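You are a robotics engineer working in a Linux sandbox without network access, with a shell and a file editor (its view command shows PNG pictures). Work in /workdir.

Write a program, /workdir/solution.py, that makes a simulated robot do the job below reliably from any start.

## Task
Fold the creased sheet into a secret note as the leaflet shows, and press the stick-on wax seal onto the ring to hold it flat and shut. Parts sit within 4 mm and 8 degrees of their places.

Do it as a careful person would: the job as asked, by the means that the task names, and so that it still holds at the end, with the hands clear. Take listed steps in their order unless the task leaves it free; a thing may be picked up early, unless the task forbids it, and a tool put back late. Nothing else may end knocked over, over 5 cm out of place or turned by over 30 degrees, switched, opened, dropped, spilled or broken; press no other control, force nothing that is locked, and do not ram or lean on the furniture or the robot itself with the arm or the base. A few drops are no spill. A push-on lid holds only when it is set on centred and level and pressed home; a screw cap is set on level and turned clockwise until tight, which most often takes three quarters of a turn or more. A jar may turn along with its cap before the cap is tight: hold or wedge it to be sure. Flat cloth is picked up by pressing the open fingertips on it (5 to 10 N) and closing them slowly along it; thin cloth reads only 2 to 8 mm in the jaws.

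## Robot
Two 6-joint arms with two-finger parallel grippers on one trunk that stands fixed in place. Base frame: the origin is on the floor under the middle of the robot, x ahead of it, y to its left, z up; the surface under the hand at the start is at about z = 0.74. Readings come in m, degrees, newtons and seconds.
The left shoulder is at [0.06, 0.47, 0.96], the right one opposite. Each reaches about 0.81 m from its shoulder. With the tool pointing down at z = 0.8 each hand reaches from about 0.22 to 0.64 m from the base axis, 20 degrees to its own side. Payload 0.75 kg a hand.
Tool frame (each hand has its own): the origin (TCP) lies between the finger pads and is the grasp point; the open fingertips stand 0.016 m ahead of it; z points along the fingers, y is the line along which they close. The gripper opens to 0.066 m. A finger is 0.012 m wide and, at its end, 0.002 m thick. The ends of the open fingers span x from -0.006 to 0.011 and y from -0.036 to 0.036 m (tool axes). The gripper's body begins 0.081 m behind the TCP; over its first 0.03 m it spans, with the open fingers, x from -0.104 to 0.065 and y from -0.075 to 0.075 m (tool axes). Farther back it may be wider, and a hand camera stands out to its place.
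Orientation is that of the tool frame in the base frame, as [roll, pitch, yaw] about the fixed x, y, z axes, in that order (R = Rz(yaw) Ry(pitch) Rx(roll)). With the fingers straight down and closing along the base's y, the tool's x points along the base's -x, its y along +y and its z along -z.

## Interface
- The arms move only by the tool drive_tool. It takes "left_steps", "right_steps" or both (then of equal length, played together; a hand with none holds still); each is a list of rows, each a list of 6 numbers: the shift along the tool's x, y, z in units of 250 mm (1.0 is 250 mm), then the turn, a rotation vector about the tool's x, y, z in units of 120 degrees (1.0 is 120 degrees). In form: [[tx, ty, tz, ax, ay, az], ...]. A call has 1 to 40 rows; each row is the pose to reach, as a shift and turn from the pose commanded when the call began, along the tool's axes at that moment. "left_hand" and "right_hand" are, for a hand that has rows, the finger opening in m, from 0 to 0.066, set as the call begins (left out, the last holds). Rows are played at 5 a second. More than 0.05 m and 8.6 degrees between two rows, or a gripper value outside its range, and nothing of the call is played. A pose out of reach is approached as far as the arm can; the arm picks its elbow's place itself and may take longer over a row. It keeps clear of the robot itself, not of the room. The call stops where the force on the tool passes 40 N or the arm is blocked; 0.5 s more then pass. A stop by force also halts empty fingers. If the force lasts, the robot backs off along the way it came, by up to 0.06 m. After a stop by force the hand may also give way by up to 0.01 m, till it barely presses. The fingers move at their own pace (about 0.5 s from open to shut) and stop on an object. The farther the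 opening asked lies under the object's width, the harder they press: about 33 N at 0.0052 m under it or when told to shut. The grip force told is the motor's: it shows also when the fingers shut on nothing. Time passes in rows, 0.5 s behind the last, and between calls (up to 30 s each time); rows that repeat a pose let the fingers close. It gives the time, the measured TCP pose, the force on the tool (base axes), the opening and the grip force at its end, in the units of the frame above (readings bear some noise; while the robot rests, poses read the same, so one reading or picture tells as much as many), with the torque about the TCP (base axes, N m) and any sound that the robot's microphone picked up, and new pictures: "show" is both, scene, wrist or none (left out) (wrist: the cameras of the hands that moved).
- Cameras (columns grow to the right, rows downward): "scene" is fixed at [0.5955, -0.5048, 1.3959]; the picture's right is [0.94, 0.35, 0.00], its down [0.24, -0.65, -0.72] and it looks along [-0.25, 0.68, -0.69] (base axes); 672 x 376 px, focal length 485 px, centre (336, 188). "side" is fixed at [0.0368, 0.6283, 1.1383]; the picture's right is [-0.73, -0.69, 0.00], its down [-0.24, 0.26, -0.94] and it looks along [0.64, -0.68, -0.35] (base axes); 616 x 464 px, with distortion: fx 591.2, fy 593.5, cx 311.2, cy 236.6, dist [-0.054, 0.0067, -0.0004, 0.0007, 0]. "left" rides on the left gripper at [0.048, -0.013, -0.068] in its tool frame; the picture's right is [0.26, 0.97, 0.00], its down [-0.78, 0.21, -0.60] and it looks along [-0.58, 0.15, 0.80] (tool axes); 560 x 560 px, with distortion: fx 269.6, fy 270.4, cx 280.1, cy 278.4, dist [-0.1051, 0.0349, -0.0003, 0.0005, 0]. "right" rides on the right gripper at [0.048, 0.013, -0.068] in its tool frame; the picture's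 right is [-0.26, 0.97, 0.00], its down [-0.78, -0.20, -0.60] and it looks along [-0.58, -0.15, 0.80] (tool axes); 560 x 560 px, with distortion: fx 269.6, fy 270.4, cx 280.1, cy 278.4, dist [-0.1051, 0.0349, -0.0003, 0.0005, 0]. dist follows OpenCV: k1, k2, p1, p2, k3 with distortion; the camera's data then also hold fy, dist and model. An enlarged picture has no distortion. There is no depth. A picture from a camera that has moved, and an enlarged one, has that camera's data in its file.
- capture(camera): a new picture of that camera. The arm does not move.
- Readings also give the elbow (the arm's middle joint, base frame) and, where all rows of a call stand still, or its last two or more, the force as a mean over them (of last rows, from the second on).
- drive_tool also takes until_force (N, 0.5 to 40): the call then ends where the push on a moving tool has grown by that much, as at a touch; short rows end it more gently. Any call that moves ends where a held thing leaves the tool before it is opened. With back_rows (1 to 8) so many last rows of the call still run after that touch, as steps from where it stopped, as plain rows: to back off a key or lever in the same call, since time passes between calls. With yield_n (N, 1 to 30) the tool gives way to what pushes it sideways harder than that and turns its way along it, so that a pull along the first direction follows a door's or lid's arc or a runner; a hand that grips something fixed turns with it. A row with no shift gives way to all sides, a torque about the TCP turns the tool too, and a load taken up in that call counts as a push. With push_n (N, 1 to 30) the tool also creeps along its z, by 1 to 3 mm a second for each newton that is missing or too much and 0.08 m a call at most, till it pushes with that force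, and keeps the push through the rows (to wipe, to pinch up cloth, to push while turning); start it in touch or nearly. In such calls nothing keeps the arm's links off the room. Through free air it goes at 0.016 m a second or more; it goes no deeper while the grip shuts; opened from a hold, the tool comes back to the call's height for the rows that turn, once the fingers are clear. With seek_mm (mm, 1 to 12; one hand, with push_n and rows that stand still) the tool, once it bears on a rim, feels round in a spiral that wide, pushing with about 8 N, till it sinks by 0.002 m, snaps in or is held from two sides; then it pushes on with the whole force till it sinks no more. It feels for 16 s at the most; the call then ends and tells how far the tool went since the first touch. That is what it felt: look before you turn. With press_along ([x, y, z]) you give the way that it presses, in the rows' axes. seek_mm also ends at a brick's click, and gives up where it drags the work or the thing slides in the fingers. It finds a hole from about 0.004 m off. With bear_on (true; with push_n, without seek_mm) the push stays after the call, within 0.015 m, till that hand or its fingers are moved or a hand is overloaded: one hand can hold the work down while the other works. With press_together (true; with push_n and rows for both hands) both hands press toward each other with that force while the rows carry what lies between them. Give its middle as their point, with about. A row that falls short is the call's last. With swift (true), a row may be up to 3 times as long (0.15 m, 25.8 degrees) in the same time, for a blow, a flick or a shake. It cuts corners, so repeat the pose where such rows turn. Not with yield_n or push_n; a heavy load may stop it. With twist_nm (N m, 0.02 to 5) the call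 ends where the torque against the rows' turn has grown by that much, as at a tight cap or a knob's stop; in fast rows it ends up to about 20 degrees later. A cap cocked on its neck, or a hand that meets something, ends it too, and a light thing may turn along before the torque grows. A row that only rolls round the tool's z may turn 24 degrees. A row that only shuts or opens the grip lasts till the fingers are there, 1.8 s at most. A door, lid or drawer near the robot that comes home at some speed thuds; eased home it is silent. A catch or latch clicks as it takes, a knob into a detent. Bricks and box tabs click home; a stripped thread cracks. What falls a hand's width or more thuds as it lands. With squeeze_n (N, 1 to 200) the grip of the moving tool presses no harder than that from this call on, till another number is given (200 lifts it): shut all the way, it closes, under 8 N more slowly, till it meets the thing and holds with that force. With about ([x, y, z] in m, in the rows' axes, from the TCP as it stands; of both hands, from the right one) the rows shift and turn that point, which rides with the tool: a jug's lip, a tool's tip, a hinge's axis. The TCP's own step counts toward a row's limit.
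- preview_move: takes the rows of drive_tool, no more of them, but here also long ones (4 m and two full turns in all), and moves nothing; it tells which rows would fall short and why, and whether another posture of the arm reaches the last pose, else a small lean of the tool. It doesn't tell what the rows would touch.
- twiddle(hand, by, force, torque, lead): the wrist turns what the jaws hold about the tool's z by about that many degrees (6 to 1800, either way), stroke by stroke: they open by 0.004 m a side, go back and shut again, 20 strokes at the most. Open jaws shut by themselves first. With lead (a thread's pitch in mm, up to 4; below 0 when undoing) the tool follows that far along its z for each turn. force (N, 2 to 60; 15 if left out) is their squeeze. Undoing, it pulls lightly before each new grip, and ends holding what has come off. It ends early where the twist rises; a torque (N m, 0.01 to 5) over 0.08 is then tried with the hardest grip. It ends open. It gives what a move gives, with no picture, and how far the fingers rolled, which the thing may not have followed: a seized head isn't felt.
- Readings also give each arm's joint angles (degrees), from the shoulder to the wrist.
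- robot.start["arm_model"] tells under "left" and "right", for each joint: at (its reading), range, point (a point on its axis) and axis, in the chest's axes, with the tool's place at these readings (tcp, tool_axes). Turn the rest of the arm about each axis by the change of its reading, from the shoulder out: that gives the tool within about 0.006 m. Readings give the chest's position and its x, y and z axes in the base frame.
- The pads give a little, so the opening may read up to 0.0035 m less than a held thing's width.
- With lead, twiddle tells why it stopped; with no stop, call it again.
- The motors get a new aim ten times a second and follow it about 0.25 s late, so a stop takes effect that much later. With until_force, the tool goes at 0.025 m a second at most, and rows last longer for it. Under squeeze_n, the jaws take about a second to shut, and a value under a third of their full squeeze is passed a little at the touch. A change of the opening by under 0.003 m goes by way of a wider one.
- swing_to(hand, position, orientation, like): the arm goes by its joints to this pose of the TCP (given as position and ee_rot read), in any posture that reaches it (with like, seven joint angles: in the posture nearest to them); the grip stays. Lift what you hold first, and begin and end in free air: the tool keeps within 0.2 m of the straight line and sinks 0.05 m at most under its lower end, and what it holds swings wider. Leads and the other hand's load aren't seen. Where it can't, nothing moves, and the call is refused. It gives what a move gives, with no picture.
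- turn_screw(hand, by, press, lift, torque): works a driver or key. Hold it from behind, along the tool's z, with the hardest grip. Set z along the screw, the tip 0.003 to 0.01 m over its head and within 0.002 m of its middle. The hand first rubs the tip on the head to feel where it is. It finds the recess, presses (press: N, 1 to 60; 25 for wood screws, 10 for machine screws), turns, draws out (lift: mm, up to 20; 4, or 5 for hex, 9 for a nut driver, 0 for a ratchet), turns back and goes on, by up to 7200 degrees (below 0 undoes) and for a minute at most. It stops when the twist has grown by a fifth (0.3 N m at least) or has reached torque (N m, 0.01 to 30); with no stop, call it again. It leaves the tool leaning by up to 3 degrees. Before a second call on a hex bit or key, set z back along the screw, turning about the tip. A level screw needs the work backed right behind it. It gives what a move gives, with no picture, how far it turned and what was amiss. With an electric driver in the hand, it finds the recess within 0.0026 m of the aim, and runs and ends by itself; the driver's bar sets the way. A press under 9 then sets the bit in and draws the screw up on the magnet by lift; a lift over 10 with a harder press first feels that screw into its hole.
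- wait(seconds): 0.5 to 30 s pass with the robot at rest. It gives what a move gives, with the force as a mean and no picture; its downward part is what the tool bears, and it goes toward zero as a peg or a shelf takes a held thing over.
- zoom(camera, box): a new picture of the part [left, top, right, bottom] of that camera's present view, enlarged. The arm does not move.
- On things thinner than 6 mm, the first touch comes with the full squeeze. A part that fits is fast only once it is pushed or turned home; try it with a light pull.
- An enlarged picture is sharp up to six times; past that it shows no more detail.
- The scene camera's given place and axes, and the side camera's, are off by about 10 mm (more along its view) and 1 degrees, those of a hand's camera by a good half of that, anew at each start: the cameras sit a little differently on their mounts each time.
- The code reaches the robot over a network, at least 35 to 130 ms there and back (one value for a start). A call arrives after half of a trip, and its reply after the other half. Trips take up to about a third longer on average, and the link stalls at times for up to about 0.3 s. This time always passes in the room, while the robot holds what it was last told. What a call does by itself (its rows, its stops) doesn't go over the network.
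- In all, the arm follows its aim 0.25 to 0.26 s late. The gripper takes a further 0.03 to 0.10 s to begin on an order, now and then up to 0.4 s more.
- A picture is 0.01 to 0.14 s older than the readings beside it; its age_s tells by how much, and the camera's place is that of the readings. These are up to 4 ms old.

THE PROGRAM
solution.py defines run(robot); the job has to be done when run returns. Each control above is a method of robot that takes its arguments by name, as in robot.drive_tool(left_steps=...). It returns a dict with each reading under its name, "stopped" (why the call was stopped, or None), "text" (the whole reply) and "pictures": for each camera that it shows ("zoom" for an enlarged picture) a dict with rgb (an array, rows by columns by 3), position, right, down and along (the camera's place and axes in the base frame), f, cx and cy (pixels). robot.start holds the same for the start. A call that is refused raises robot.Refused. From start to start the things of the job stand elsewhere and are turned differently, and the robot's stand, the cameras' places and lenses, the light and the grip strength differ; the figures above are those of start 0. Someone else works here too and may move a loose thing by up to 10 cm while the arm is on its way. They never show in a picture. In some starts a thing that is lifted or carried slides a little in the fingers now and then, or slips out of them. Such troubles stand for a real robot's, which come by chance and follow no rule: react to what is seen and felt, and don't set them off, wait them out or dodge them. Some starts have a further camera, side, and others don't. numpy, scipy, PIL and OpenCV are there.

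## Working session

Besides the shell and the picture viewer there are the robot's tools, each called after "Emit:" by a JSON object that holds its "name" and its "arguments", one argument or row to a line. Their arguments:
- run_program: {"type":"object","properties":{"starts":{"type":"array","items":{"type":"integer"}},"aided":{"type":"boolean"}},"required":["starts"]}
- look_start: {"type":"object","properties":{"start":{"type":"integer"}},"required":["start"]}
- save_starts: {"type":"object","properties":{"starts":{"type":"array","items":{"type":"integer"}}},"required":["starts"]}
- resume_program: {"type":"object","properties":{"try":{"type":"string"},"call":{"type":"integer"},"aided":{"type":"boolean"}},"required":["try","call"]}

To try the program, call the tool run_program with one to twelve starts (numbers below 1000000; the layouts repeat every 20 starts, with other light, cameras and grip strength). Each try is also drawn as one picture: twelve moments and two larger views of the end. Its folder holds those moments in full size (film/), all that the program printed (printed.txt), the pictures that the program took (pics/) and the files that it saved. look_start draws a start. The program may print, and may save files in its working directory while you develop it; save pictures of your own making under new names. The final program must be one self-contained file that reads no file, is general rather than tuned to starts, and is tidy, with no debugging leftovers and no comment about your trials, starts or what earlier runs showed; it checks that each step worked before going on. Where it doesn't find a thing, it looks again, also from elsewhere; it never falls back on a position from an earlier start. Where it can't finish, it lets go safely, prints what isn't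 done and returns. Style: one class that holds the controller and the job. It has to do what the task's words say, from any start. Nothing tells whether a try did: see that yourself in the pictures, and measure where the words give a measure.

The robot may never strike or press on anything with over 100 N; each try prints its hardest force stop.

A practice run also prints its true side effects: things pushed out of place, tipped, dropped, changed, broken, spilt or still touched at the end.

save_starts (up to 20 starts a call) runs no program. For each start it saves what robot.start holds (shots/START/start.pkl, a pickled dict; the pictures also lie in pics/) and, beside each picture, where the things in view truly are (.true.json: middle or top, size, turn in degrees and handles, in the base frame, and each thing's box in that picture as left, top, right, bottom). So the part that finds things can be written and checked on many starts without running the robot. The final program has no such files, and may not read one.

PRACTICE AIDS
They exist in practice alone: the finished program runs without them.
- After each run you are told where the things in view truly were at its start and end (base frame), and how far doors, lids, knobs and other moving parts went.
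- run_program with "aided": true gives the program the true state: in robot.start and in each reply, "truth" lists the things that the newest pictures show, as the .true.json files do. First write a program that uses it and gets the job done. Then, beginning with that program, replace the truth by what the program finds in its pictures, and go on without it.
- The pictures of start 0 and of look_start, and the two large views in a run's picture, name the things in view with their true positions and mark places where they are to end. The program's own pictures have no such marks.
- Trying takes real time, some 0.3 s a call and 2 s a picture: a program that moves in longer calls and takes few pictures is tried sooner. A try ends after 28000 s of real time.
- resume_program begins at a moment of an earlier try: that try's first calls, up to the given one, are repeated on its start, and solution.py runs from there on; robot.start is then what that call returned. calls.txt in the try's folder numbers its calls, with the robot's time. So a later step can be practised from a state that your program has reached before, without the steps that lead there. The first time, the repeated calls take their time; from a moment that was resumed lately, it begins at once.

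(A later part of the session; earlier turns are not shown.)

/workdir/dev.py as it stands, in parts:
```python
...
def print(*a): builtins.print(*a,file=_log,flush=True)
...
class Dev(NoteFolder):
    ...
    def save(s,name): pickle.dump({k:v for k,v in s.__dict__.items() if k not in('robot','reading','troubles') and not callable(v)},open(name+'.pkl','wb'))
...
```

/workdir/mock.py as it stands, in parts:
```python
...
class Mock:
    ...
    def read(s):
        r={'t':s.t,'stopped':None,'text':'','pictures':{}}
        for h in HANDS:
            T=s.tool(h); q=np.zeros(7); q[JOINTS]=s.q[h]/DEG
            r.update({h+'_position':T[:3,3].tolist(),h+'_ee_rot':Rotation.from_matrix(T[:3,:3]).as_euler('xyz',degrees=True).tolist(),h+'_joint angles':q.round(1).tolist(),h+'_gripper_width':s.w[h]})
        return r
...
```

Emit:
{"name": "run_program", "arguments": {
  "starts": [1048,1050,1051,1052,1053,1054,1055,1056,1057,1058,1059,1060]
}}

```text
start 1048: the program ran to its end; ended at 885 s after 445 calls; force stops 0; side effects: none; picture: runs/075_start1048/film.png
truly, at the start (base frame, m): creased sheet middle [0.427, 0.132, 0.74], turned -112.0 degrees; stick-on wax seal middle [0.417, -0.134, 0.787], turned -61.0 degrees; creased sheet left corner middle [0.384, 0.276, 0.751], turned to -16.0 degrees (shut -180.0, open 0.0); creased sheet front flap middle [0.357, 0.16, 0.75], turned to 17.9 degrees (shut 180.0, open 0.0); seal holder middle [0.444, -0.119, 0.762], turned -61.0 degrees; creased sheet hem middle [0.494, 0.106, 0.749], turned to 20.0 degrees (shut 180.0, open 0.0); creased sheet right corner middle [0.297, 0.058, 0.751], turned to -16.0 degrees (shut -180.0, open 0.0); grooved post middle [0.315, -0.315, 0.785], turned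 0.0 degrees; grooved post middle [0.38, -0.315, 0.785], turned 180.0 degrees; leaflet middle [0.674, 0.102, 0.873], turned -83.0 degrees; grooved post middle [0.315, -0.38, 0.785], turned -90.0 degrees; grooved post middle [0.38, -0.38, 0.785], turned -90.0 degrees; post box roof middle [0.51, -0.345, 0.765], turned -90.0 degrees
truly, at the end (base frame, m): creased sheet middle [0.347, 0.038, 0.74], turned -2.0 degrees; stick-on wax seal middle [0.347, 0.02, 0.744], turned -2.0 degrees; grooved post middle [0.315, -0.315, 0.785], turned 0.0 degrees; grooved post middle [0.38, -0.315, 0.785], turned 180.0 degrees; grooved post middle [0.315, -0.38, 0.785], turned -90.0 degrees; grooved post middle [0.38, -0.38, 0.785], turned -90.0 degrees; post box roof middle [0.51, -0.345, 0.765], turned -90.0 degrees; seal holder middle [0.444, -0.119, 0.762], turned -61.0 degrees; post box base middle [0.435, -0.52, 0.75], turned -90.0 degrees; creased sheet hem middle [0.348, 0.057, 0.742], turned to 180.0 degrees (shut 180.0, open 0.0); creased sheet front flap middle [0.347, 0.024, 0.741], turned to 179.9 degrees (shut 180.0, open 0.0); creased sheet left corner middle [0.251, 0.021, 0.741], turned to -179.9 degrees (shut -180.0, open 0.0); creased sheet right corner middle [0.442, 0.015, 0.741], turned to -179.9 degrees (shut -180.0, open 0.0); leaflet middle [0.674, 0.102, 0.873], turned -83.0 degrees; slotted wall middle [0.328, -0.705, 0.783], turned -90.0 degrees; plywood wall middle [0.366, -0.705, 0.783], turned -90.0 degrees
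truly, parts that move: creased sheet left corner turns from -180 (shut) to 0 (open) degrees: -16 at the start, -180.1 to -16 on the way, -179.9 at the end; creased sheet front flap turns from 180 (shut) to 0 (open) degrees: 17.9 at the start, 17.9 to 180.1 on the way, 179.9 at the end; creased sheet hem turns from 180 (shut) to 0 (open) degrees: 20 at the start, 20 to 180.1 on the way, 180 at the end; creased sheet right corner turns from -180 (shut) to 0 (open) degrees: -16 at the start, -180.1 to -15.9 on the way, -179.9 at the end

start 1050: the program ran to its end; ended at 911 s after 455 calls; force stops 0; side effects: none; picture: runs/075_start1050/film.png
truly, at the start (base frame, m): creased sheet middle [0.454, 0.061, 0.74], turned -50.0 degrees; stick-on wax seal middle [0.352, -0.18, 0.787], turned -88.0 degrees; creased sheet left corner middle [0.308, 0.093, 0.751], turned to -16.0 degrees (shut -180.0, open 0.0); creased sheet front flap middle [0.396, 0.013, 0.75], turned to 17.8 degrees (shut 180.0, open 0.0); seal holder middle [0.384, -0.179, 0.762], turned -88.0 degrees; creased sheet hem middle [0.51, 0.107, 0.749], turned to 19.9 degrees (shut 180.0, open 0.0); creased sheet right corner middle [0.458, -0.088, 0.751], turned to -16.0 degrees (shut -180.0, open 0.0); grooved post middle [0.365, -0.465, 0.785], turned 0.0 degrees; grooved post middle [0.43, -0.465, 0.785], turned -180.0 degrees
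truly, at the end (base frame, m): creased sheet middle [0.413, -0.018, 0.74], turned 0.0 degrees; stick-on wax seal middle [0.413, -0.036, 0.744], turned 0.0 degrees; grooved post middle [0.365, -0.465, 0.785], turned 0.0 degrees; seal holder middle [0.383, -0.178, 0.762], turned -88.0 degrees; grooved post middle [0.43, -0.465, 0.785], turned -180.0 degrees; grooved post middle [0.365, -0.53, 0.785], turned -90.0 degrees; grooved post middle [0.43, -0.53, 0.785], turned -90.0 degrees; creased sheet left corner middle [0.318, -0.038, 0.741], turned to -179.9 degrees (shut -180.0, open 0.0); creased sheet front flap middle [0.413, -0.033, 0.741], turned to 180.0 degrees (shut 180.0, open 0.0); post box roof middle [0.56, -0.495, 0.765], turned -90.0 degrees; creased sheet hem middle [0.413, 0.001, 0.742], turned to 180.0 degrees (shut 180.0, open 0.0); creased sheet right corner middle [0.509, -0.039, 0.741], turned to -179.9 degrees (shut -180.0, open 0.0)
truly, parts that move: creased sheet left corner turns from -180 (shut) to 0 (open) degrees: -16 at the start, -180.1 to -16 on the way, -179.9 at the end; creased sheet front flap turns from 180 (shut) to 0 (open) degrees: 17.8 at the start, 17.8 to 180.1 on the way, 180 at the end; creased sheet hem turns from 180 (shut) to 0 (open) degrees: 19.9 at the start, 19.4 to 180.1 on the way, 180 at the end; creased sheet right corner turns from -180 (shut) to 0 (open) degrees: -16 at the start, -180.1 to -16 on the way, -179.9 at the end

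start 1051: the program ran to its end; ended at 952 s after 481 calls; force stops 0; side effects: none; picture: runs/075_start1051/film.png
truly, at the start (base frame, m): creased sheet middle [0.396, 0.058, 0.74], turned -110.0 degrees; stick-on wax seal middle [0.517, -0.184, 0.787], turned -69.0 degrees; slotted wall middle [0.328, -0.805, 0.783], turned -90.0 degrees; plywood wall middle [0.366, -0.805, 0.783], turned -90.0 degrees; plywood wall middle [0.404, -0.805, 0.783], turned -90.0 degrees; plywood wall middle [0.442, -0.805, 0.783], turned -90.0 degrees; creased sheet front flap middle [0.324, 0.084, 0.75], turned to 17.9 degrees (shut 180.0, open 0.0); post box base middle [0.435, -0.62, 0.75], turned -90.0 degrees; creased sheet left corner middle [0.35, 0.2, 0.751], turned to -16.0 degrees (shut -180.0, open 0.0); creased sheet right corner middle [0.268, -0.02, 0.751], turned to -16.0 degrees (shut -180.0, open 0.0); creased sheet hem middle [0.463, 0.033, 0.749], turned to 20.0 degrees (shut 180.0, open 0.0); grooved post middle [0.315, -0.48, 0.785], turned -90.0 degrees; grooved post middle [0.38, -0.48, 0.785], turned -90.0 degrees; grooved post middle [0.315, -0.415, 0.785], turned 0.0 degrees; grooved post middle [0.38, -0.415, 0.785], turned 180.0 degrees; post box roof middle [0.51, -0.445, 0.765], turned -90.0 degrees
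truly, at the end (base frame, m): creased sheet middle [0.354, 0.025, 0.74], turned 0.0 degrees; stick-on wax seal middle [0.353, 0.008, 0.744], turned 0.0 degrees; grooved post middle [0.315, -0.415, 0.785], turned 0.0 degrees; grooved post middle [0.38, -0.415, 0.785], turned 180.0 degrees; grooved post middle [0.315, -0.48, 0.785], turned -90.0 degrees; grooved post middle [0.38, -0.48, 0.785], turned -90.0 degrees; post box roof middle [0.51, -0.445, 0.765], turned -90.0 degrees; seal holder middle [0.546, -0.172, 0.762], turned -69.0 degrees; creased sheet hem middle [0.354, 0.044, 0.742], turned to 180.0 degrees (shut 180.0, open 0.0); creased sheet front flap middle [0.354, 0.01, 0.741], turned to 180.0 degrees (shut 180.0, open 0.0); creased sheet left corner middle [0.258, 0.005, 0.741], turned to -179.9 degrees (shut -180.0, open 0.0); post box base middle [0.435, -0.62, 0.75], turned -90.0 degrees; creased sheet right corner middle [0.449, 0.004, 0.741], turned to -179.9 degrees (shut -180.0, open 0.0)
truly, parts that move: creased sheet front flap turns from 180 (shut) to 0 (open) degrees: 17.9 at the start, 17.4 to 180.1 on the way, 180 at the end; creased sheet left corner turns from -180 (shut) to 0 (open) degrees: -16 at the start, -180.1 to -16 on the way, -179.9 at the end; creased sheet right corner turns from -180 (shut) to 0 (open) degrees: -16 at the start, -180.1 to -15.9 on the way, -179.9 at the end; creased sheet hem turns from 180 (shut) to 0 (open) degrees: 20 at the start, 19.3 to 180.1 on the way, 180 at the end

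start 1052: the program ran to its end; ended at 857 s after 424 calls; force stops 0; side effects: none; picture: runs/075_start1052/film.png
truly, at the start (base frame, m): creased sheet middle [0.467, 0.042, 0.74], turned -92.0 degrees; stick-on wax seal middle [0.343, -0.218, 0.787], turned -90.0 degrees; seal holder middle [0.374, -0.217, 0.762], turned -90.0 degrees; grooved post middle [0.38, -0.415, 0.785], turned 180.0 degrees; grooved post middle [0.315, -0.415, 0.785], turned 0.0 degrees; creased sheet left corner middle [0.379, 0.163, 0.751], turned to -16.0 degrees (shut -180.0, open 0.0); post box roof middle [0.51, -0.445, 0.765], turned -90.0 degrees; grooved post middle [0.38, -0.48, 0.785], turned -90.0 degrees; creased sheet front flap middle [0.391, 0.045, 0.75], turned to 17.9 degrees (shut 180.0, open 0.0); grooved post middle [0.315, -0.48, 0.785], turned -90.0 degrees; creased sheet right corner middle [0.37, -0.072, 0.751], turned to -16.0 degrees (shut -180.0, open 0.0); creased sheet hem middle [0.539, 0.039, 0.749], turned to 20.0 degrees (shut 180.0, open 0.0); leaflet middle [0.706, 0.005, 0.873], turned -89.0 degrees; post box base middle [0.435, -0.62, 0.75], turned -90.0 degrees
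truly, at the end (base frame, m): creased sheet middle [0.371, 0.031, 0.74], turned 4.0 degrees; stick-on wax seal middle [0.373, 0.013, 0.744], turned 4.0 degrees; grooved post middle [0.315, -0.415, 0.785], turned 0.0 degrees; grooved post middle [0.38, -0.415, 0.785], turned 180.0 degrees; seal holder middle [0.375, -0.217, 0.762], turned -90.0 degrees; grooved post middle [0.315, -0.48, 0.785], turned -90.0 degrees; grooved post middle [0.38, -0.48, 0.785], turned -90.0 degrees; post box roof middle [0.51, -0.445, 0.765], turned -90.0 degrees; creased sheet hem middle [0.37, 0.05, 0.742], turned to 180.0 degrees (shut 180.0, open 0.0); creased sheet front flap middle [0.372, 0.017, 0.741], turned to 180.0 degrees (shut 180.0, open 0.0); creased sheet left corner middle [0.277, 0.005, 0.741], turned to -179.9 degrees (shut -180.0, open 0.0); post box base middle [0.435, -0.62, 0.75], turned -90.0 degrees; creased sheet right corner middle [0.468, 0.018, 0.741], turned to -179.9 degrees (shut -180.0, open 0.0)
truly, parts that move: creased sheet left corner turns from -180 (shut) to 0 (open) degrees: -16 at the start, -180.1 to -16 on the way, -179.9 at the end; creased sheet front flap turns from 180 (shut) to 0 (open) degrees: 17.9 at the start, 17.9 to 180.1 on the way, 180 at the end; creased sheet right corner turns from -180 (shut) to 0 (open) degrees: -16 at the start, -180.1 to -16 on the way, -179.9 at the end; creased sheet hem turns from 180 (shut) to 0 (open) degrees: 20 at the start, 19 to 180.1 on the way, 180 at the end

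start 1053: the program ran to its end; ended at 925 s after 474 calls; force stops 0; side effects: none; picture: runs/075_start1053/film.png
truly, at the start (base frame, m): creased sheet middle [0.416, 0.124, 0.74], turned -102.0 degrees; stick-on wax seal middle [0.361, -0.112, 0.787], turned -108.0 degrees; creased sheet left corner middle [0.35, 0.258, 0.751], turned to -16.0 degrees (shut -180.0, open 0.0); seal holder middle [0.391, -0.122, 0.762], turned -108.0 degrees; creased sheet front flap middle [0.342, 0.14, 0.75], turned to 17.8 degrees (shut 180.0, open 0.0); creased sheet right corner middle [0.301, 0.029, 0.751], turned to -16.0 degrees (shut -180.0, open 0.0); creased sheet hem middle [0.487, 0.109, 0.749], turned to 19.9 degrees (shut 180.0, open 0.0); grooved post middle [0.33, -0.365, 0.785], turned 180.0 degrees; grooved post middle [0.265, -0.365, 0.785], turned 0.0 degrees; leaflet middle [0.671, 0.085, 0.873], turned -82.0 degrees; grooved post middle [0.33, -0.43, 0.785], turned -90.0 degrees; grooved post middle [0.265, -0.43, 0.785], turned -90.0 degrees; post box roof middle [0.46, -0.395, 0.765], turned -90.0 degrees
truly, at the end (base frame, m): creased sheet middle [0.343, 0.026, 0.74], turned -5.0 degrees; stick-on wax seal middle [0.34, 0.009, 0.744], turned -5.0 degrees; grooved post middle [0.33, -0.365, 0.785], turned 180.0 degrees; grooved post middle [0.265, -0.365, 0.785], turned 0.0 degrees; grooved post middle [0.33, -0.43, 0.785], turned -90.0 degrees; grooved post middle [0.265, -0.43, 0.785], turned -90.0 degrees; post box roof middle [0.46, -0.395, 0.765], turned -90.0 degrees; seal holder middle [0.391, -0.122, 0.762], turned -108.0 degrees; post box base middle [0.385, -0.57, 0.75], turned -90.0 degrees; creased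 sheet hem middle [0.344, 0.045, 0.742], turned to 180.0 degrees (shut 180.0, open 0.0); creased sheet front flap middle [0.341, 0.011, 0.741], turned to 180.0 degrees (shut 180.0, open 0.0); creased sheet left corner middle [0.246, 0.013, 0.741], turned to -179.9 degrees (shut -180.0, open 0.0); creased sheet right corner middle [0.436, -0.002, 0.741], turned to -179.9 degrees (shut -180.0, open 0.0); leaflet middle [0.671, 0.085, 0.873], turned -82.0 degrees
truly, parts that move: creased sheet left corner turns from -180 (shut) to 0 (open) degrees: -16 at the start, -180.1 to -16 on the way, -179.9 at the end; creased sheet front flap turns from 180 (shut) to 0 (open) degrees: 17.8 at the start, 17.8 to 180.1 on the way, 180 at the end; creased sheet right corner turns from -180 (shut) to 0 (open) degrees: -16 at the start, -180.1 to -15.9 on the way, -179.9 at the end; creased sheet hem turns from 180 (shut) to 0 (open) degrees: 19.9 at the start, 19.5 to 180.1 on the way, 180 at the end

start 1054: the program ran to its end; ended at 973 s after 514 calls; force stops 0; side effects: none; picture: runs/075_start1054/film.png
truly, at the start (base frame, m): creased sheet middle [0.437, 0.124, 0.74], turned -96.0 degrees; stick-on wax seal middle [0.374, -0.123, 0.787], turned -99.0 degrees; creased sheet front flap middle [0.362, 0.132, 0.75], turned to 17.9 degrees (shut 180.0, open 0.0); creased sheet left corner middle [0.357, 0.25, 0.751], turned to -16.0 degrees (shut -180.0, open 0.0); creased sheet hem middle [0.508, 0.117, 0.749], turned to 20.0 degrees (shut 180.0, open 0.0); creased sheet right corner middle [0.332, 0.017, 0.751], turned to -16.0 degrees (shut -180.0, open 0.0); seal holder middle [0.405, -0.128, 0.762], turned -99.0 degrees; leaflet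 middle [0.64, 0.04, 0.873], turned -97.0 degrees; grooved post middle [0.315, -0.365, 0.785], turned 0.0 degrees; grooved post middle [0.38, -0.365, 0.785], turned 180.0 degrees; grooved post middle [0.315, -0.43, 0.785], turned -90.0 degrees
truly, at the end (base frame, m): creased sheet middle [0.332, 0.041, 0.74], turned 2.0 degrees; stick-on wax seal middle [0.331, 0.023, 0.744], turned 2.0 degrees; grooved post middle [0.315, -0.365, 0.785], turned 0.0 degrees; grooved post middle [0.38, -0.365, 0.785], turned 180.0 degrees; grooved post middle [0.315, -0.43, 0.785], turned -90.0 degrees; grooved post middle [0.38, -0.43, 0.785], turned -90.0 degrees; seal holder middle [0.405, -0.128, 0.762], turned -99.0 degrees; post box roof middle [0.51, -0.395, 0.765], turned -90.0 degrees; creased sheet hem middle [0.331, 0.06, 0.742], turned to 180.0 degrees (shut 180.0, open 0.0); post box base middle [0.435, -0.57, 0.75], turned -90.0 degrees; creased sheet front flap middle [0.332, 0.027, 0.741], turned to 180.0 degrees (shut 180.0, open 0.0); creased sheet left corner middle [0.237, 0.018, 0.741], turned to -179.9 degrees (shut -180.0, open 0.0); creased sheet right corner middle [0.428, 0.024, 0.741], turned to -179.9 degrees (shut -180.0, open 0.0); leaflet middle [0.64, 0.04, 0.873], turned -97.0 degrees
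truly, parts that move: creased sheet front flap turns from 180 (shut) to 0 (open) degrees: 17.9 at the start, 17.9 to 180.1 on the way, 180 at the end; creased sheet left corner turns from -180 (shut) to 0 (open) degrees: -16 at the start, -180.1 to -16 on the way, -179.9 at the end; creased sheet hem turns from 180 (shut) to 0 (open) degrees: 20 at the start, 19.2 to 180.1 on the way, 180 at the end; creased sheet right corner turns from -180 (shut) to 0 (open) degrees: -16 at the start, -180.1 to -16 on the way, -179.9 at the end

start 1055: the program ran to its end; ended at 1029 s after 519 calls; force stops 2, the hardest at 40 N; side effects: none; picture: runs/075_start1055/film.png
truly, at the start (base frame, m): creased sheet middle [0.408, 0.175, 0.74], turned 105.0 degrees; stick-on wax seal middle [0.382, -0.158, 0.787], turned -88.0 degrees; seal holder middle [0.414, -0.157, 0.762], turned -88.0 degrees; creased sheet hem middle [0.338, 0.156, 0.749], turned to 19.9 degrees (shut 180.0, open 0.0); creased sheet left corner middle [0.527, 0.085, 0.751], turned to -16.0 degrees (shut -180.0, open 0.0); leaflet middle [0.662, -0.042, 0.873], turned -86.0 degrees; creased sheet front flap middle [0.481, 0.194, 0.75], turned to 17.8 degrees (shut 180.0, open 0.0); grooved post middle [0.33, -0.365, 0.785], turned 180.0 degrees; creased sheet right corner middle [0.467, 0.312, 0.751], turned to -16.0 degrees (shut -180.0, open 0.0); grooved post middle [0.265, -0.365, 0.785], turned 0.0 degrees; grooved post middle [0.33, -0.43, 0.785], turned -90.0 degrees; grooved post middle [0.265, -0.43, 0.785], turned -90.0 degrees; post box roof middle [0.46, -0.395, 0.765], turned -90.0 degrees
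truly, at the end (base frame, m): creased sheet middle [0.344, 0.032, 0.74], turned 4.0 degrees; stick-on wax seal middle [0.344, 0.013, 0.744], turned 3.0 degrees; grooved post middle [0.33, -0.365, 0.785], turned 180.0 degrees; grooved post middle [0.265, -0.365, 0.785], turned 0.0 degrees; grooved post middle [0.33, -0.43, 0.785], turned -90.0 degrees; grooved post middle [0.265, -0.43, 0.785], turned -90.0 degrees; post box roof middle [0.46, -0.395, 0.765], turned -90.0 degrees; seal holder middle [0.414, -0.157, 0.762], turned -88.0 degrees; post box base middle [0.385, -0.57, 0.75], turned -90.0 degrees; creased sheet hem middle [0.342, 0.051, 0.742], turned to 180.0 degrees (shut 180.0, open 0.0); creased sheet front flap middle [0.345, 0.018, 0.741], turned to 180.0 degrees (shut 180.0, open 0.0); creased sheet left corner middle [0.249, 0.006, 0.741], turned to -179.8 degrees (shut -180.0, open 0.0); creased sheet right corner middle [0.44, 0.018, 0.741], turned to -179.8 degrees (shut -180.0, open 0.0)
truly, parts that move: creased sheet hem turns from 180 (shut) to 0 (open) degrees: 19.9 at the start, 19 to 180.1 on the way, 180 at the end; creased sheet left corner turns from -180 (shut) to 0 (open) degrees: -16 at the start, -180.1 to -16 on the way, -179.8 at the end; creased sheet front flap turns from 180 (shut) to 0 (open) degrees: 17.8 at the start, 16.7 to 180.1 on the way, 180 at the end; creased sheet right corner turns from -180 (shut) to 0 (open) degrees: -16 at the start, -180.1 to -16 on the way, -179.8 at the end

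start 1056: the program ran to its end; ended at 1165 s after 603 calls; force stops 0; side effects: none; picture: runs/075_start1056/film.png
truly, at the start (base frame, m): creased sheet middle [0.364, 0.035, 0.74], turned -91.0 degrees; stick-on wax seal middle [0.319, -0.23, 0.787], turned -114.0 degrees; seal holder middle [0.348, -0.243, 0.762], turned -114.0 degrees; creased sheet front flap middle [0.289, 0.037, 0.75], turned to 17.8 degrees (shut 180.0, open 0.0); creased sheet hem middle [0.436, 0.034, 0.749], turned to 19.9 degrees (shut 180.0, open 0.0); creased sheet left corner middle [0.274, 0.155, 0.751], turned to -16.0 degrees (shut -180.0, open 0.0); creased sheet right corner middle [0.269, -0.08, 0.751], turned to -16.0 degrees (shut -180.0, open 0.0); leaflet middle [0.614, -0.008, 0.873], turned -79.0 degrees; grooved post middle [0.33, -0.465, 0.785], turned -180.0 degrees; grooved post middle [0.265, -0.465, 0.785], turned 0.0 degrees; grooved post middle [0.33, -0.53, 0.785], turned -90.0 degrees; post box roof middle [0.46, -0.495, 0.765], turned -90.0 degrees; grooved post middle [0.265, -0.53, 0.785], turned -90.0 degrees
truly, at the end (base frame, m): creased sheet middle [0.325, -0.008, 0.74], turned 5.0 degrees; stick-on wax seal middle [0.326, -0.026, 0.744], turned 5.0 degrees; seal holder middle [0.348, -0.243, 0.762], turned -114.0 degrees; grooved post middle [0.33, -0.465, 0.785], turned -180.0 degrees; grooved post middle [0.265, -0.465, 0.785], turned 0.0 degrees; grooved post middle [0.33, -0.53, 0.785], turned -90.0 degrees; grooved post middle [0.265, -0.53, 0.785], turned -90.0 degrees; post box roof middle [0.46, -0.495, 0.765], turned -90.0 degrees; creased sheet front flap middle [0.326, -0.023, 0.741], turned to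 180.0 degrees (shut 180.0, open 0.0); creased sheet left corner middle [0.232, -0.037, 0.741], turned to -179.8 degrees (shut -180.0, open 0.0); creased sheet right corner middle [0.422, -0.02, 0.741], turned to -179.8 degrees (shut -180.0, open 0.0); creased sheet hem middle [0.323, 0.011, 0.742], turned to 180.0 degrees (shut 180.0, open 0.0); post box base middle [0.385, -0.67, 0.75], turned -90.0 degrees; leaflet middle [0.615, -0.008, 0.873], turned -79.0 degrees
truly, parts that move: creased sheet front flap turns from 180 (shut) to 0 (open) degrees: 17.8 at the start, 16.6 to 180.1 on the way, 180 at the end; creased sheet hem turns from 180 (shut) to 0 (open) degrees: 19.9 at the start, 8.1 to 180.1 on the way, 180 at the end; creased sheet left corner turns from -180 (shut) to 0 (open) degrees: -16 at the start, -180.1 to -16 on the way, -179.8 at the end; creased sheet right corner turns from -180 (shut) to 0 (open) degrees: -16 at the start, -180.1 to -16 on the way, -179.8 at the end

start 1057: the program ran to its end; ended at 937 s after 473 calls; force stops 0; side effects: none; picture: runs/075_start1057/film.png
truly, at the start (base frame, m): creased sheet middle [0.383, 0.138, 0.74], turned 93.0 degrees; stick-on wax seal middle [0.443, -0.168, 0.787], turned -80.0 degrees; creased sheet hem middle [0.312, 0.135, 0.749], turned to 19.9 degrees (shut 180.0, open 0.0); creased sheet front flap middle [0.459, 0.142, 0.75], turned to 17.8 degrees (shut 180.0, open 0.0); creased sheet right corner middle [0.47, 0.26, 0.751], turned to -16.0 degrees (shut -180.0, open 0.0); creased sheet left corner middle [0.482, 0.026, 0.751], turned to -16.0 degrees (shut -180.0, open 0.0); seal holder middle [0.474, -0.162, 0.762], turned -80.0 degrees;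 grooved post middle [0.315, -0.415, 0.785], turned 0.0 degrees; grooved post middle [0.38, -0.415, 0.785], turned -180.0 degrees
truly, at the end (base frame, m): creased sheet middle [0.347, 0.025, 0.74], turned 8.0 degrees; stick-on wax seal middle [0.35, 0.008, 0.744], turned 8.0 degrees; grooved post middle [0.315, -0.415, 0.785], turned 0.0 degrees; grooved post middle [0.38, -0.415, 0.785], turned -180.0 degrees; grooved post middle [0.315, -0.48, 0.785], turned -90.0 degrees; grooved post middle [0.38, -0.48, 0.785], turned -90.0 degrees; seal holder middle [0.475, -0.162, 0.762], turned -80.0 degrees; post box roof middle [0.51, -0.445, 0.765], turned -90.0 degrees; creased sheet hem middle [0.345, 0.044, 0.742], turned to 180.0 degrees (shut 180.0, open 0.0); creased sheet front flap middle [0.349, 0.011, 0.741], turned to 179.9 degrees (shut 180.0, open 0.0); creased sheet left corner middle [0.255, -0.007, 0.741], turned to -180.0 degrees (shut -180.0, open 0.0); creased sheet right corner middle [0.445, 0.018, 0.741], turned to -180.0 degrees (shut -180.0, open 0.0); post box base middle [0.435, -0.62, 0.75], turned -90.0 degrees
truly, parts that move: creased sheet hem turns from 180 (shut) to 0 (open) degrees: 19.9 at the start, 19.2 to 180.1 on the way, 180 at the end; creased sheet front flap turns from 180 (shut) to 0 (open) degrees: 17.8 at the start, 16.8 to 180.1 on the way, 179.9 at the end; creased sheet right corner turns from -180 (shut) to 0 (open) degrees: -16 at the start, -180.1 to -16 on the way, -180 at the end; creased sheet left corner turns from -180 (shut) to 0 (open) degrees: -16 at the start, -180.1 to -16 on the way, -180 at the end

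start 1058: the program ran to its end; ended at 906 s after 477 calls; force stops 0; side effects: none; picture: runs/075_start1058/film.png
truly, at the start (base frame, m): creased sheet middle [0.367, 0.074, 0.74], turned -95.0 degrees; stick-on wax seal middle [0.477, -0.107, 0.787], turned -66.0 degrees; creased sheet right corner middle [0.265, -0.035, 0.751], turned to -16.0 degrees (shut -180.0, open 0.0); creased sheet left corner middle [0.285, 0.199, 0.751], turned to -16.0 degrees (shut -180.0, open 0.0); creased sheet front flap middle [0.292, 0.081, 0.75], turned to 17.9 degrees (shut 180.0, open 0.0); seal holder middle [0.506, -0.094, 0.762], turned -66.0 degrees; creased sheet hem middle [0.439, 0.068, 0.749], turned to 20.0 degrees (shut 180.0, open 0.0); grooved post middle [0.33, -0.365, 0.785], turned 180.0 degrees; grooved post middle [0.265, -0.365, 0.785], turned 0.0 degrees; grooved post middle [0.33, -0.43, 0.785], turned -90.0 degrees; grooved post middle [0.265, -0.43, 0.785], turned -90.0 degrees; post box roof middle [0.46, -0.395, 0.765], turned -90.0 degrees; leaflet middle [0.695, -0.014, 0.873], turned -91.0 degrees
truly, at the end (base frame, m): creased sheet middle [0.346, 0.034, 0.74], turned 1.0 degrees; stick-on wax seal middle [0.346, 0.017, 0.744], turned 1.0 degrees; grooved post middle [0.33, -0.365, 0.785], turned 180.0 degrees; grooved post middle [0.265, -0.365, 0.785], turned 0.0 degrees; grooved post middle [0.33, -0.43, 0.785], turned -90.0 degrees; grooved post middle [0.265, -0.43, 0.785], turned -90.0 degrees; post box roof middle [0.46, -0.395, 0.765], turned -90.0 degrees; creased sheet hem middle [0.346, 0.054, 0.742], turned to 180.0 degrees (shut 180.0, open 0.0); post box base middle [0.385, -0.57, 0.75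], turned -90.0 degrees; seal holder middle [0.506, -0.094, 0.762], turned -66.0 degrees; creased sheet front flap middle [0.347, 0.02, 0.741], turned to 179.9 degrees (shut 180.0, open 0.0); creased sheet left corner middle [0.251, 0.013, 0.741], turned to -179.9 degrees (shut -180.0, open 0.0); creased sheet right corner middle [0.442, 0.016, 0.741], turned to -179.9 degrees (shut -180.0, open 0.0)
truly, parts that move: creased sheet right corner turns from -180 (shut) to 0 (open) degrees: -16 at the start, -180.1 to -16 on the way, -179.9 at the end; creased sheet left corner turns from -180 (shut) to 0 (open) degrees: -16 at the start, -180.1 to -15.9 on the way, -179.9 at the end; creased sheet front flap turns from 180 (shut) to 0 (open) degrees: 17.9 at the start, 17.2 to 180.1 on the way, 179.9 at the end; creased sheet hem turns from 180 (shut) to 0 (open) degrees: 20 at the start, 19 to 180.1 on the way, 180 at the end

start 1059: the program ran to its end; ended at 872 s after 458 calls; force stops 0; side effects: none; picture: runs/075_start1059/film.png
truly, at the start (base frame, m): creased sheet middle [0.412, 0.103, 0.74], turned 9.0 degrees; stick-on wax seal middle [0.42, -0.077, 0.787], turned -127.0 degrees; creased sheet hem middle [0.4, 0.173, 0.749], turned to 19.9 degrees (shut 180.0, open 0.0); creased sheet left corner middle [0.311, -0.008, 0.751], turned to -16.0 degrees (shut -180.0, open 0.0); seal holder middle [0.445, -0.096, 0.762], turned -127.0 degrees; creased sheet front flap middle [0.424, 0.028, 0.75], turned to 17.8 degrees (shut 180.0, open 0.0); creased sheet right corner middle [0.542, 0.03, 0.751], turned to -16.0 degrees (shut -180.0, open 0.0); grooved post middle [0.38, -0.315, 0.785], turned 180.0 degrees; grooved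 post middle [0.315, -0.315, 0.785], turned 0.0 degrees; grooved post middle [0.315, -0.38, 0.785], turned -90.0 degrees; grooved post middle [0.38, -0.38, 0.785], turned -90.0 degrees; post box roof middle [0.51, -0.345, 0.765], turned -90.0 degrees; leaflet middle [0.763, -0.006, 0.873], turned -87.0 degrees
truly, at the end (base frame, m): creased sheet middle [0.368, 0.017, 0.74], turned 13.0 degrees; stick-on wax seal middle [0.371, 0.001, 0.744], turned 13.0 degrees; grooved post middle [0.315, -0.315, 0.785], turned 0.0 degrees; grooved post middle [0.315, -0.38, 0.785], turned -90.0 degrees; grooved post middle [0.38, -0.315, 0.785], turned 180.0 degrees; grooved post middle [0.38, -0.38, 0.785], turned -90.0 degrees; post box roof middle [0.51, -0.345, 0.765], turned -90.0 degrees; post box base middle [0.435, -0.52, 0.75], turned -90.0 degrees; seal holder middle [0.445, -0.096, 0.762], turned -127.0 degrees; creased sheet hem middle [0.364, 0.036, 0.742], turned to 180.0 degrees (shut 180.0, open 0.0); creased sheet left corner middle [0.279, -0.024, 0.741], turned to -179.9 degrees (shut -180.0, open 0.0); creased sheet front flap middle [0.371, 0.003, 0.741], turned to 180.0 degrees (shut 180.0, open 0.0); creased sheet right corner middle [0.465, 0.019, 0.741], turned to -179.9 degrees (shut -180.0, open 0.0); slotted wall middle [0.328, -0.705, 0.783], turned -90.0 degrees; plywood wall middle [0.366, -0.705, 0.783], turned -90.0 degrees; plywood wall middle [0.404, -0.705, 0.783], turned -90.0 degrees
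truly, parts that move: creased sheet hem turns from 180 (shut) to 0 (open) degrees: 19.9 at the start, 15.4 to 180.1 on the way, 180 at the end; creased sheet left corner turns from -180 (shut) to 0 (open) degrees: -16 at the start, -180.1 to -16 on the way, -179.9 at the end; creased sheet front flap turns from 180 (shut) to 0 (open) degrees: 17.8 at the start, 16.9 to 180.1 on the way, 180 at the end; creased sheet right corner turns from -180 (shut) to 0 (open) degrees: -16 at the start, -180.1 to -16 on the way, -179.9 at the end

start 1060: the program ran to its end; ended at 1024 s after 513 calls; force stops 0; side effects: none; picture: runs/075_start1060/film.png
truly, at the start (base frame, m): creased sheet middle [0.486, 0.108, 0.74], turned 97.0 degrees; stick-on wax seal middle [0.503, -0.147, 0.787], turned -65.0 degrees; grooved post middle [0.315, -0.365, 0.785], turned 0.0 degrees; grooved post middle [0.38, -0.365, 0.785], turned 180.0 degrees; creased sheet hem middle [0.414, 0.099, 0.749], turned to 19.9 degrees (shut 180.0, open 0.0); seal holder middle [0.531, -0.133, 0.762], turned -65.0 degrees; grooved post middle [0.315, -0.43, 0.785], turned -90.0 degrees; grooved post middle [0.38, -0.43, 0.785], turned -90.0 degrees; post box roof middle [0.51, -0.395, 0.765], turned -90.0 degrees; creased sheet left corner middle [0.592, 0.003, 0.751], turned to -16.0 degrees (shut -180.0, open 0.0); creased sheet front flap middle [0.561, 0.117, 0.75], turned to 17.8 degrees (shut 180.0, open 0.0)
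truly, at the end (base frame, m): creased sheet middle [0.351, 0.012, 0.74], turned 7.0 degrees; stick-on wax seal middle [0.353, -0.005, 0.744], turned 7.0 degrees; grooved post middle [0.315, -0.365, 0.785], turned 0.0 degrees; grooved post middle [0.38, -0.365, 0.785], turned 180.0 degrees; grooved post middle [0.315, -0.43, 0.785], turned -90.0 degrees; grooved post middle [0.38, -0.43, 0.785], turned -90.0 degrees; post box roof middle [0.51, -0.395, 0.765], turned -90.0 degrees; seal holder middle [0.531, -0.133, 0.762], turned -65.0 degrees; post box base middle [0.435, -0.57, 0.75], turned -90.0 degrees; creased sheet hem middle [0.349, 0.031, 0.742], turned to 180.0 degrees (shut 180.0, open 0.0); creased sheet left corner middle [0.258, -0.019, 0.741], turned to -179.9 degrees (shut -180.0, open 0.0); creased sheet front flap middle [0.353, -0.003, 0.741], turned to 180.0 degrees (shut 180.0, open 0.0); creased sheet right corner middle [0.449, 0.003, 0.741], turned to -179.9 degrees (shut -180.0, open 0.0)
truly, parts that move: creased sheet hem turns from 180 (shut) to 0 (open) degrees: 19.9 at the start, 19 to 180.1 on the way, 180 at the end; creased sheet left corner turns from -180 (shut) to 0 (open) degrees: -16 at the start, -180.1 to -16 on the way, -179.9 at the end; creased sheet front flap turns from 180 (shut) to 0 (open) degrees: 17.8 at the start, 16.8 to 180.1 on the way, 180 at the end; creased sheet right corner turns from -180 (shut) to 0 (open) degrees: -16 at the start, -180.1 to -16 on the way, -179.9 at the end
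```

```bash
cd /workdir && cmp solution.py old/v074/core.py && echo "tested file in place" && python3 - <<'EOF'
import numpy as np, glob, re
from PIL import Image, ImageDraw
ends = {1048:((.347,.038,-2),(.347,.02,-2)),1050:((.413,-.018,0),(.413,-.036,0)),1051:((.354,.025,0),(.353,.008,0)),
1052:((.371,.031,4),(.373,.013,4)),1053:((.343,.026,-5),(.34,.009,-5)),1054:((.332,.041,2),(.331,.023,2)),1055:((.344,.032,4),(.344,.013,3)),
1056:((.325,-.008,5),(.326,-.026,5)),1057:((.347,.025,8),(.35,.008,8)),1058:((.346,.034,1),(.346,.017,1)),1059:((.368,.017,13),(.371,.001,13)),1060:((.351,.012,7),(.353,-.005,7))}
tiles=[]
for s,(a,b) in ends.items():
    t=np.radians(a[2]); ring=np.array(a[:2])+np.array([np.sin(t),-np.cos(t)])*0.018
    calls=open(f"runs/075_start{s}/calls.txt").read().splitlines()
    swings=[c.split()[:2] for c in calls if "swing_to" in c][2::2]
    print(s, "seal off %.1f mm, %d deg"%(1e3*np.linalg.norm(ring-b[:2]), b[2]-a[2]), "| printed:", repr(open(f"runs/075_start{s}/printed.txt").read()), "| restarts:", [(c,t,calls[int(c)-3].split()[-1]) for c,t in swings])
    last=sorted(glob.glob(f"runs/075_start{s}/pics/*_right.png"), key=lambda p:int(re.search(r"/(\d+)_right",p).group(1)))[-1]
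    im=Image.open(last).convert("RGB").resize((400,400)).crop((0,0,400,260)); ImageDraw.Draw(im).text((5,5),str(s),fill=(255,255,0)); tiles.append(im)
m=Image.new("RGB",(1600,780))
for i,t in enumerate(tiles): m.paste(t,(400*(i%4),260*(i//4)))
m.save("montage075.png")
EOF
```

```text
tested file in place
1048 seal off 0.6 mm, 0 deg | printed: '' | restarts: []
1050 seal off 0.0 mm, 0 deg | printed: '' | restarts: []
1051 seal off 1.4 mm, 0 deg | printed: '' | restarts: []
1052 seal off 0.7 mm, 0 deg | printed: '' | restarts: []
1053 seal off 1.7 mm, 0 deg | printed: '' | restarts: []
1054 seal off 1.6 mm, 0 deg | printed: '' | restarts: [('417', '810.6', 'drive_tool')]
1055 seal off 1.6 mm, -1 deg | printed: '' | restarts: [('365', '756.9', 'drive_tool'), ('406', '839.3', 'drive_tool')]
1056 seal off 0.6 mm, 0 deg | printed: '' | restarts: [('266', '525.5', 'drive_tool'), ('309', '610.9', 'drive_tool')]
1057 seal off 1.0 mm, 0 deg | printed: '' | restarts: []
1058 seal off 1.0 mm, 0 deg | printed: '' | restarts: []
1059 seal off 1.9 mm, 0 deg | printed: '' | restarts: []
1060 seal off 0.9 mm, 0 deg | printed: '' | restarts: [('336', '696.8', 'drive_tool')]
```

View /workdir/montage075.png

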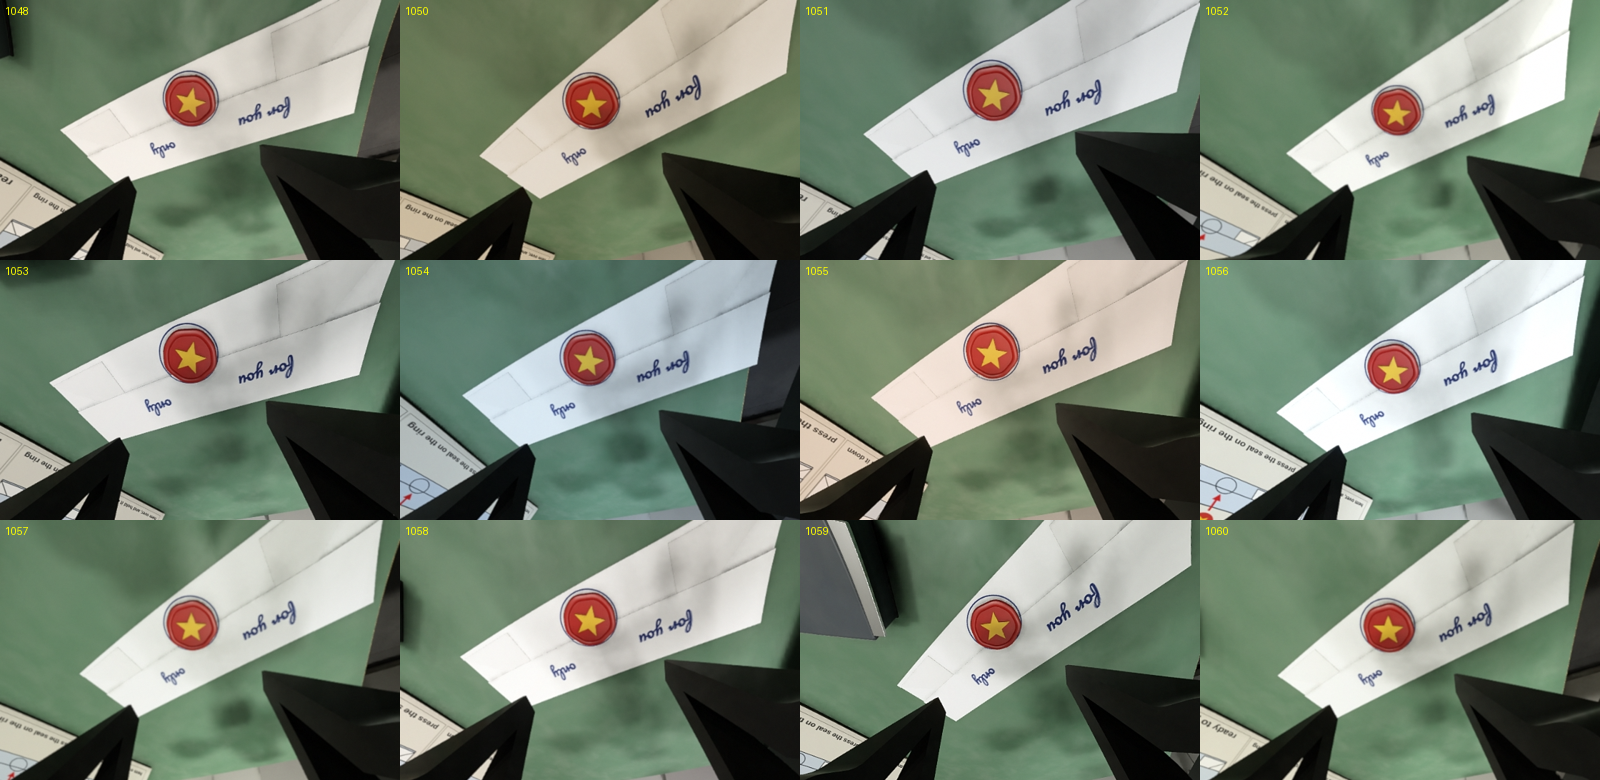

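```bash
cd /workdir && cat > solution.py <<'EOF'
def run(robot):
    for line in robot.start["text"].split("\n"):
        if any(word in line for word in ("stop", "reach", "position", "force", "width", "t: ")) and "chest" not in line:
            print(line)
EOF
echo "probe in place; the tested program is old/v074/core.py"
```

```text
probe in place; the tested program is old/v074/core.py
```

Emit:
{"name": "resume_program", "arguments": {
  "try": "075_start1054",
  "call": 415
}}

```text
start 1054: the program ran to its end; ended at 808 s after 0 calls; force stops 0; side effects: wj note hem is still touched; wj sticker is still touched; picture: runs/076_start1054/film.png
truly, at the start (base frame, m): creased sheet middle [0.437, 0.124, 0.74], turned -96.0 degrees; stick-on wax seal middle [0.374, -0.123, 0.787], turned -99.0 degrees; creased sheet front flap middle [0.362, 0.132, 0.75], turned to 17.9 degrees (shut 180.0, open 0.0); creased sheet left corner middle [0.357, 0.25, 0.751], turned to -16.0 degrees (shut -180.0, open 0.0); creased sheet hem middle [0.508, 0.117, 0.749], turned to 20.0 degrees (shut 180.0, open 0.0); creased sheet right corner middle [0.332, 0.017, 0.751], turned to -16.0 degrees (shut -180.0, open 0.0); seal holder middle [0.405, -0.128, 0.762], turned -99.0 degrees; leaflet middle [0.64, 0.04, 0.873], turned -97.0 degrees; grooved post middle [0.315, -0.365, 0.785], turned 0.0 degrees; grooved post middle [0.38, -0.365, 0.785], turned 180.0 degrees; grooved post middle [0.315, -0.43, 0.785], turned -90.0 degrees
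truly, at the end (base frame, m): creased sheet middle [0.337, 0.029, 0.74], turned 1.0 degrees; stick-on wax seal middle [0.339, 0.017, 0.753], turned 1.0 degrees; creased sheet front flap middle [0.337, 0.015, 0.74], turned to 180.1 degrees (shut 180.0, open 0.0); creased sheet hem middle [0.337, 0.048, 0.742], turned to 180.1 degrees (shut 180.0, open 0.0); creased sheet right corner middle [0.433, 0.01, 0.741], turned to -179.8 degrees (shut -180.0, open 0.0); creased sheet left corner middle [0.242, 0.008, 0.741], turned to -179.8 degrees (shut -180.0, open 0.0); seal holder middle [0.405, -0.128, 0.762], turned -99.0 degrees; leaflet middle [0.64, 0.04, 0.873], turned -97.0 degrees; grooved post middle [0.315, -0.365, 0.785], turned 0.0 degrees; grooved post middle [0.38, -0.365, 0.785], turned 180.0 degrees; post box roof middle [0.51, -0.395, 0.765], turned -90.0 degrees; grooved post middle [0.315, -0.43, 0.785], turned -90.0 degrees
truly, parts that move: creased sheet front flap turns from 180 (shut) to 0 (open) degrees: 17.9 at the start, 17.9 to 180.1 on the way, 180.1 at the end; creased sheet left corner turns from -180 (shut) to 0 (open) degrees: -16 at the start, -180.1 to -16 on the way, -179.8 at the end; creased sheet hem turns from 180 (shut) to 0 (open) degrees: 20 at the start, 19.2 to 180.1 on the way, 180.1 at the end; creased sheet right corner turns from -180 (shut) to 0 (open) degrees: -16 at the start, -180.1 to -16 on the way, -179.8 at the end
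t: 808.1
left_position: [0.4515, 0.049, 0.7496]
left_ee_rot: [-159.9, 1.6, 175.4]
left_contact_force: [0.5, 0.3, 14.8]
left_gripper_width: 0.0
left_grasp_force: 22.9
right_position: [0.3373, 0.0207, 0.7676]
right_ee_rot: [-179.9, 1.6, -92.9]
right_contact_force: [-0.9, -1.2, -5.5]
right_gripper_width: 0.0445
right_grasp_force: 33.3
```

Emit:
{"name": "resume_program", "arguments": {
  "try": "075_start1055",
  "call": 363
}}

```text
start 1055: the program ran to its end; ended at 754 s after 0 calls; force stops 1, the hardest at 40 N; side effects: wj note flap is still touched; wj note hem is still touched; picture: runs/077_start1055/film.png
truly, at the start (base frame, m): creased sheet middle [0.408, 0.175, 0.74], turned 105.0 degrees; stick-on wax seal middle [0.382, -0.158, 0.787], turned -88.0 degrees; seal holder middle [0.414, -0.157, 0.762], turned -88.0 degrees; creased sheet hem middle [0.338, 0.156, 0.749], turned to 19.9 degrees (shut 180.0, open 0.0); creased sheet left corner middle [0.527, 0.085, 0.751], turned to -16.0 degrees (shut -180.0, open 0.0); leaflet middle [0.662, -0.042, 0.873], turned -86.0 degrees; creased sheet front flap middle [0.481, 0.194, 0.75], turned to 17.8 degrees (shut 180.0, open 0.0); grooved post middle [0.33, -0.365, 0.785], turned 180.0 degrees; creased sheet right corner middle [0.467, 0.312, 0.751], turned to -16.0 degrees (shut -180.0, open 0.0); grooved post middle [0.265, -0.365, 0.785], turned 0.0 degrees; grooved post middle [0.33, -0.43, 0.785], turned -90.0 degrees; grooved post middle [0.265, -0.43, 0.785], turned -90.0 degrees; post box roof middle [0.46, -0.395, 0.765], turned -90.0 degrees
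truly, at the end (base frame, m): creased sheet middle [0.331, 0.15, 0.74], turned 0.0 degrees; stick-on wax seal middle [0.382, -0.158, 0.787], turned -88.0 degrees; creased sheet hem middle [0.331, 0.169, 0.744], turned to 174.8 degrees (shut 180.0, open 0.0); creased sheet left corner middle [0.235, 0.131, 0.745], turned to -167.0 degrees (shut -180.0, open 0.0); creased sheet front flap middle [0.331, 0.136, 0.741], turned to 180.1 degrees (shut 180.0, open 0.0); creased sheet right corner middle [0.426, 0.13, 0.745], turned to -167.0 degrees (shut -180.0, open 0.0); seal holder middle [0.414, -0.157, 0.762], turned -88.0 degrees; leaflet middle [0.662, -0.042, 0.873], turned -86.0 degrees
truly, parts that move: creased sheet hem turns from 180 (shut) to 0 (open) degrees: 19.9 at the start, 19 to 175.1 on the way, 174.8 at the end; creased sheet left corner turns from -180 (shut) to 0 (open) degrees: -16 at the start, -180.1 to -16 on the way, -167 at the end; creased sheet front flap turns from 180 (shut) to 0 (open) degrees: 17.8 at the start, 16.7 to 180.1 on the way, 180.1 at the end; creased sheet right corner turns from -180 (shut) to 0 (open) degrees: -16 at the start, -180.1 to -16 on the way, -167 at the end
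t: 754.3
left_position: [0.3587, 0.1975, 0.7611]
left_ee_rot: [171.0, -19.5, -62.6]
left_contact_force: [0.0, 0.6, 1.5]
left_mean force: [-2.12, 0.69, 24.1]
left_gripper_width: 0.0
left_grasp_force: 0.1
right_position: [0.2858, 0.1058, 0.7515]
right_ee_rot: [158.6, 0.8, -176.8]
right_contact_force: [2.0, 4.5, 0.7]
right_mean force: [-1.63, -2.69, 16.72]
right_gripper_width: 0.0
right_grasp_force: 19.3
stops so far: 1, the hardest at 40 N
stopped in row 14 (left hand): the force on the tool passed its limit at 40 N (the readings are from after the stop); the commanded pose is now the measured one
```

Emit:
{"name": "resume_program", "arguments": {
  "try": "075_start1055",
  "call": 404
}}

```text
start 1055: the program ran to its end; ended at 837 s after 0 calls; force stops 2, the hardest at 40 N; side effects: wj note is still touched; wj note flap is still touched; wj note hem is still touched; picture: runs/078_start1055/film.png
truly, at the start (base frame, m): creased sheet middle [0.408, 0.175, 0.74], turned 105.0 degrees; stick-on wax seal middle [0.382, -0.158, 0.787], turned -88.0 degrees; seal holder middle [0.414, -0.157, 0.762], turned -88.0 degrees; creased sheet hem middle [0.338, 0.156, 0.749], turned to 19.9 degrees (shut 180.0, open 0.0); creased sheet left corner middle [0.527, 0.085, 0.751], turned to -16.0 degrees (shut -180.0, open 0.0); leaflet middle [0.662, -0.042, 0.873], turned -86.0 degrees; creased sheet front flap middle [0.481, 0.194, 0.75], turned to 17.8 degrees (shut 180.0, open 0.0); grooved post middle [0.33, -0.365, 0.785], turned 180.0 degrees; creased sheet right corner middle [0.467, 0.312, 0.751], turned to -16.0 degrees (shut -180.0, open 0.0); grooved post middle [0.265, -0.365, 0.785], turned 0.0 degrees; grooved post middle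 [0.33, -0.43, 0.785], turned -90.0 degrees; grooved post middle [0.265, -0.43, 0.785], turned -90.0 degrees; post box roof middle [0.46, -0.395, 0.765], turned -90.0 degrees
truly, at the end (base frame, m): creased sheet middle [0.334, 0.147, 0.74], turned 0.0 degrees; stick-on wax seal middle [0.382, -0.158, 0.787], turned -88.0 degrees; creased sheet hem middle [0.334, 0.166, 0.745], turned to 173.9 degrees (shut 180.0, open 0.0); creased sheet left corner middle [0.238, 0.127, 0.745], turned to -165.0 degrees (shut -180.0, open 0.0); creased sheet front flap middle [0.334, 0.132, 0.741], turned to 180.1 degrees (shut 180.0, open 0.0); creased sheet right corner middle [0.43, 0.128, 0.745], turned to -165.0 degrees (shut -180.0, open 0.0); seal holder middle [0.414, -0.157, 0.762], turned -88.0 degrees; leaflet middle [0.662, -0.042, 0.873], turned -86.0 degrees
truly, parts that move: creased sheet hem turns from 180 (shut) to 0 (open) degrees: 19.9 at the start, 19.9 to 180.1 on the way, 173.9 at the end; creased sheet left corner turns from -180 (shut) to 0 (open) degrees: -16 at the start, -179.8 to -16 on the way, -165 at the end; creased sheet front flap turns from 180 (shut) to 0 (open) degrees: 17.8 at the start, 17.8 to 180.1 on the way, 180.1 at the end; creased sheet right corner turns from -180 (shut) to 0 (open) degrees: -16 at the start, -179.8 to -16 on the way, -165 at the end
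t: 836.7
left_position: [0.3356, 0.1898, 0.7621]
left_ee_rot: [164.8, -14.5, -87.3]
left_contact_force: [0.2, -0.2, 1.0]
left_mean force: [-4.82, 1.47, 27.63]
left_gripper_width: 0.0
left_grasp_force: 0.1
right_position: [0.2884, 0.1003, 0.7515]
right_ee_rot: [158.7, 0.7, -176.0]
right_contact_force: [1.3, 3.3, 0.3]
right_mean force: [-1.99, -3.67, 17.41]
right_gripper_width: 0.0
right_grasp_force: 19.3
stops so far: 2, the hardest at 40 N
stopped in row 14 (left hand): the force on the tool passed its limit at 40 N (the readings are from after the stop); the commanded pose is now the measured one
```

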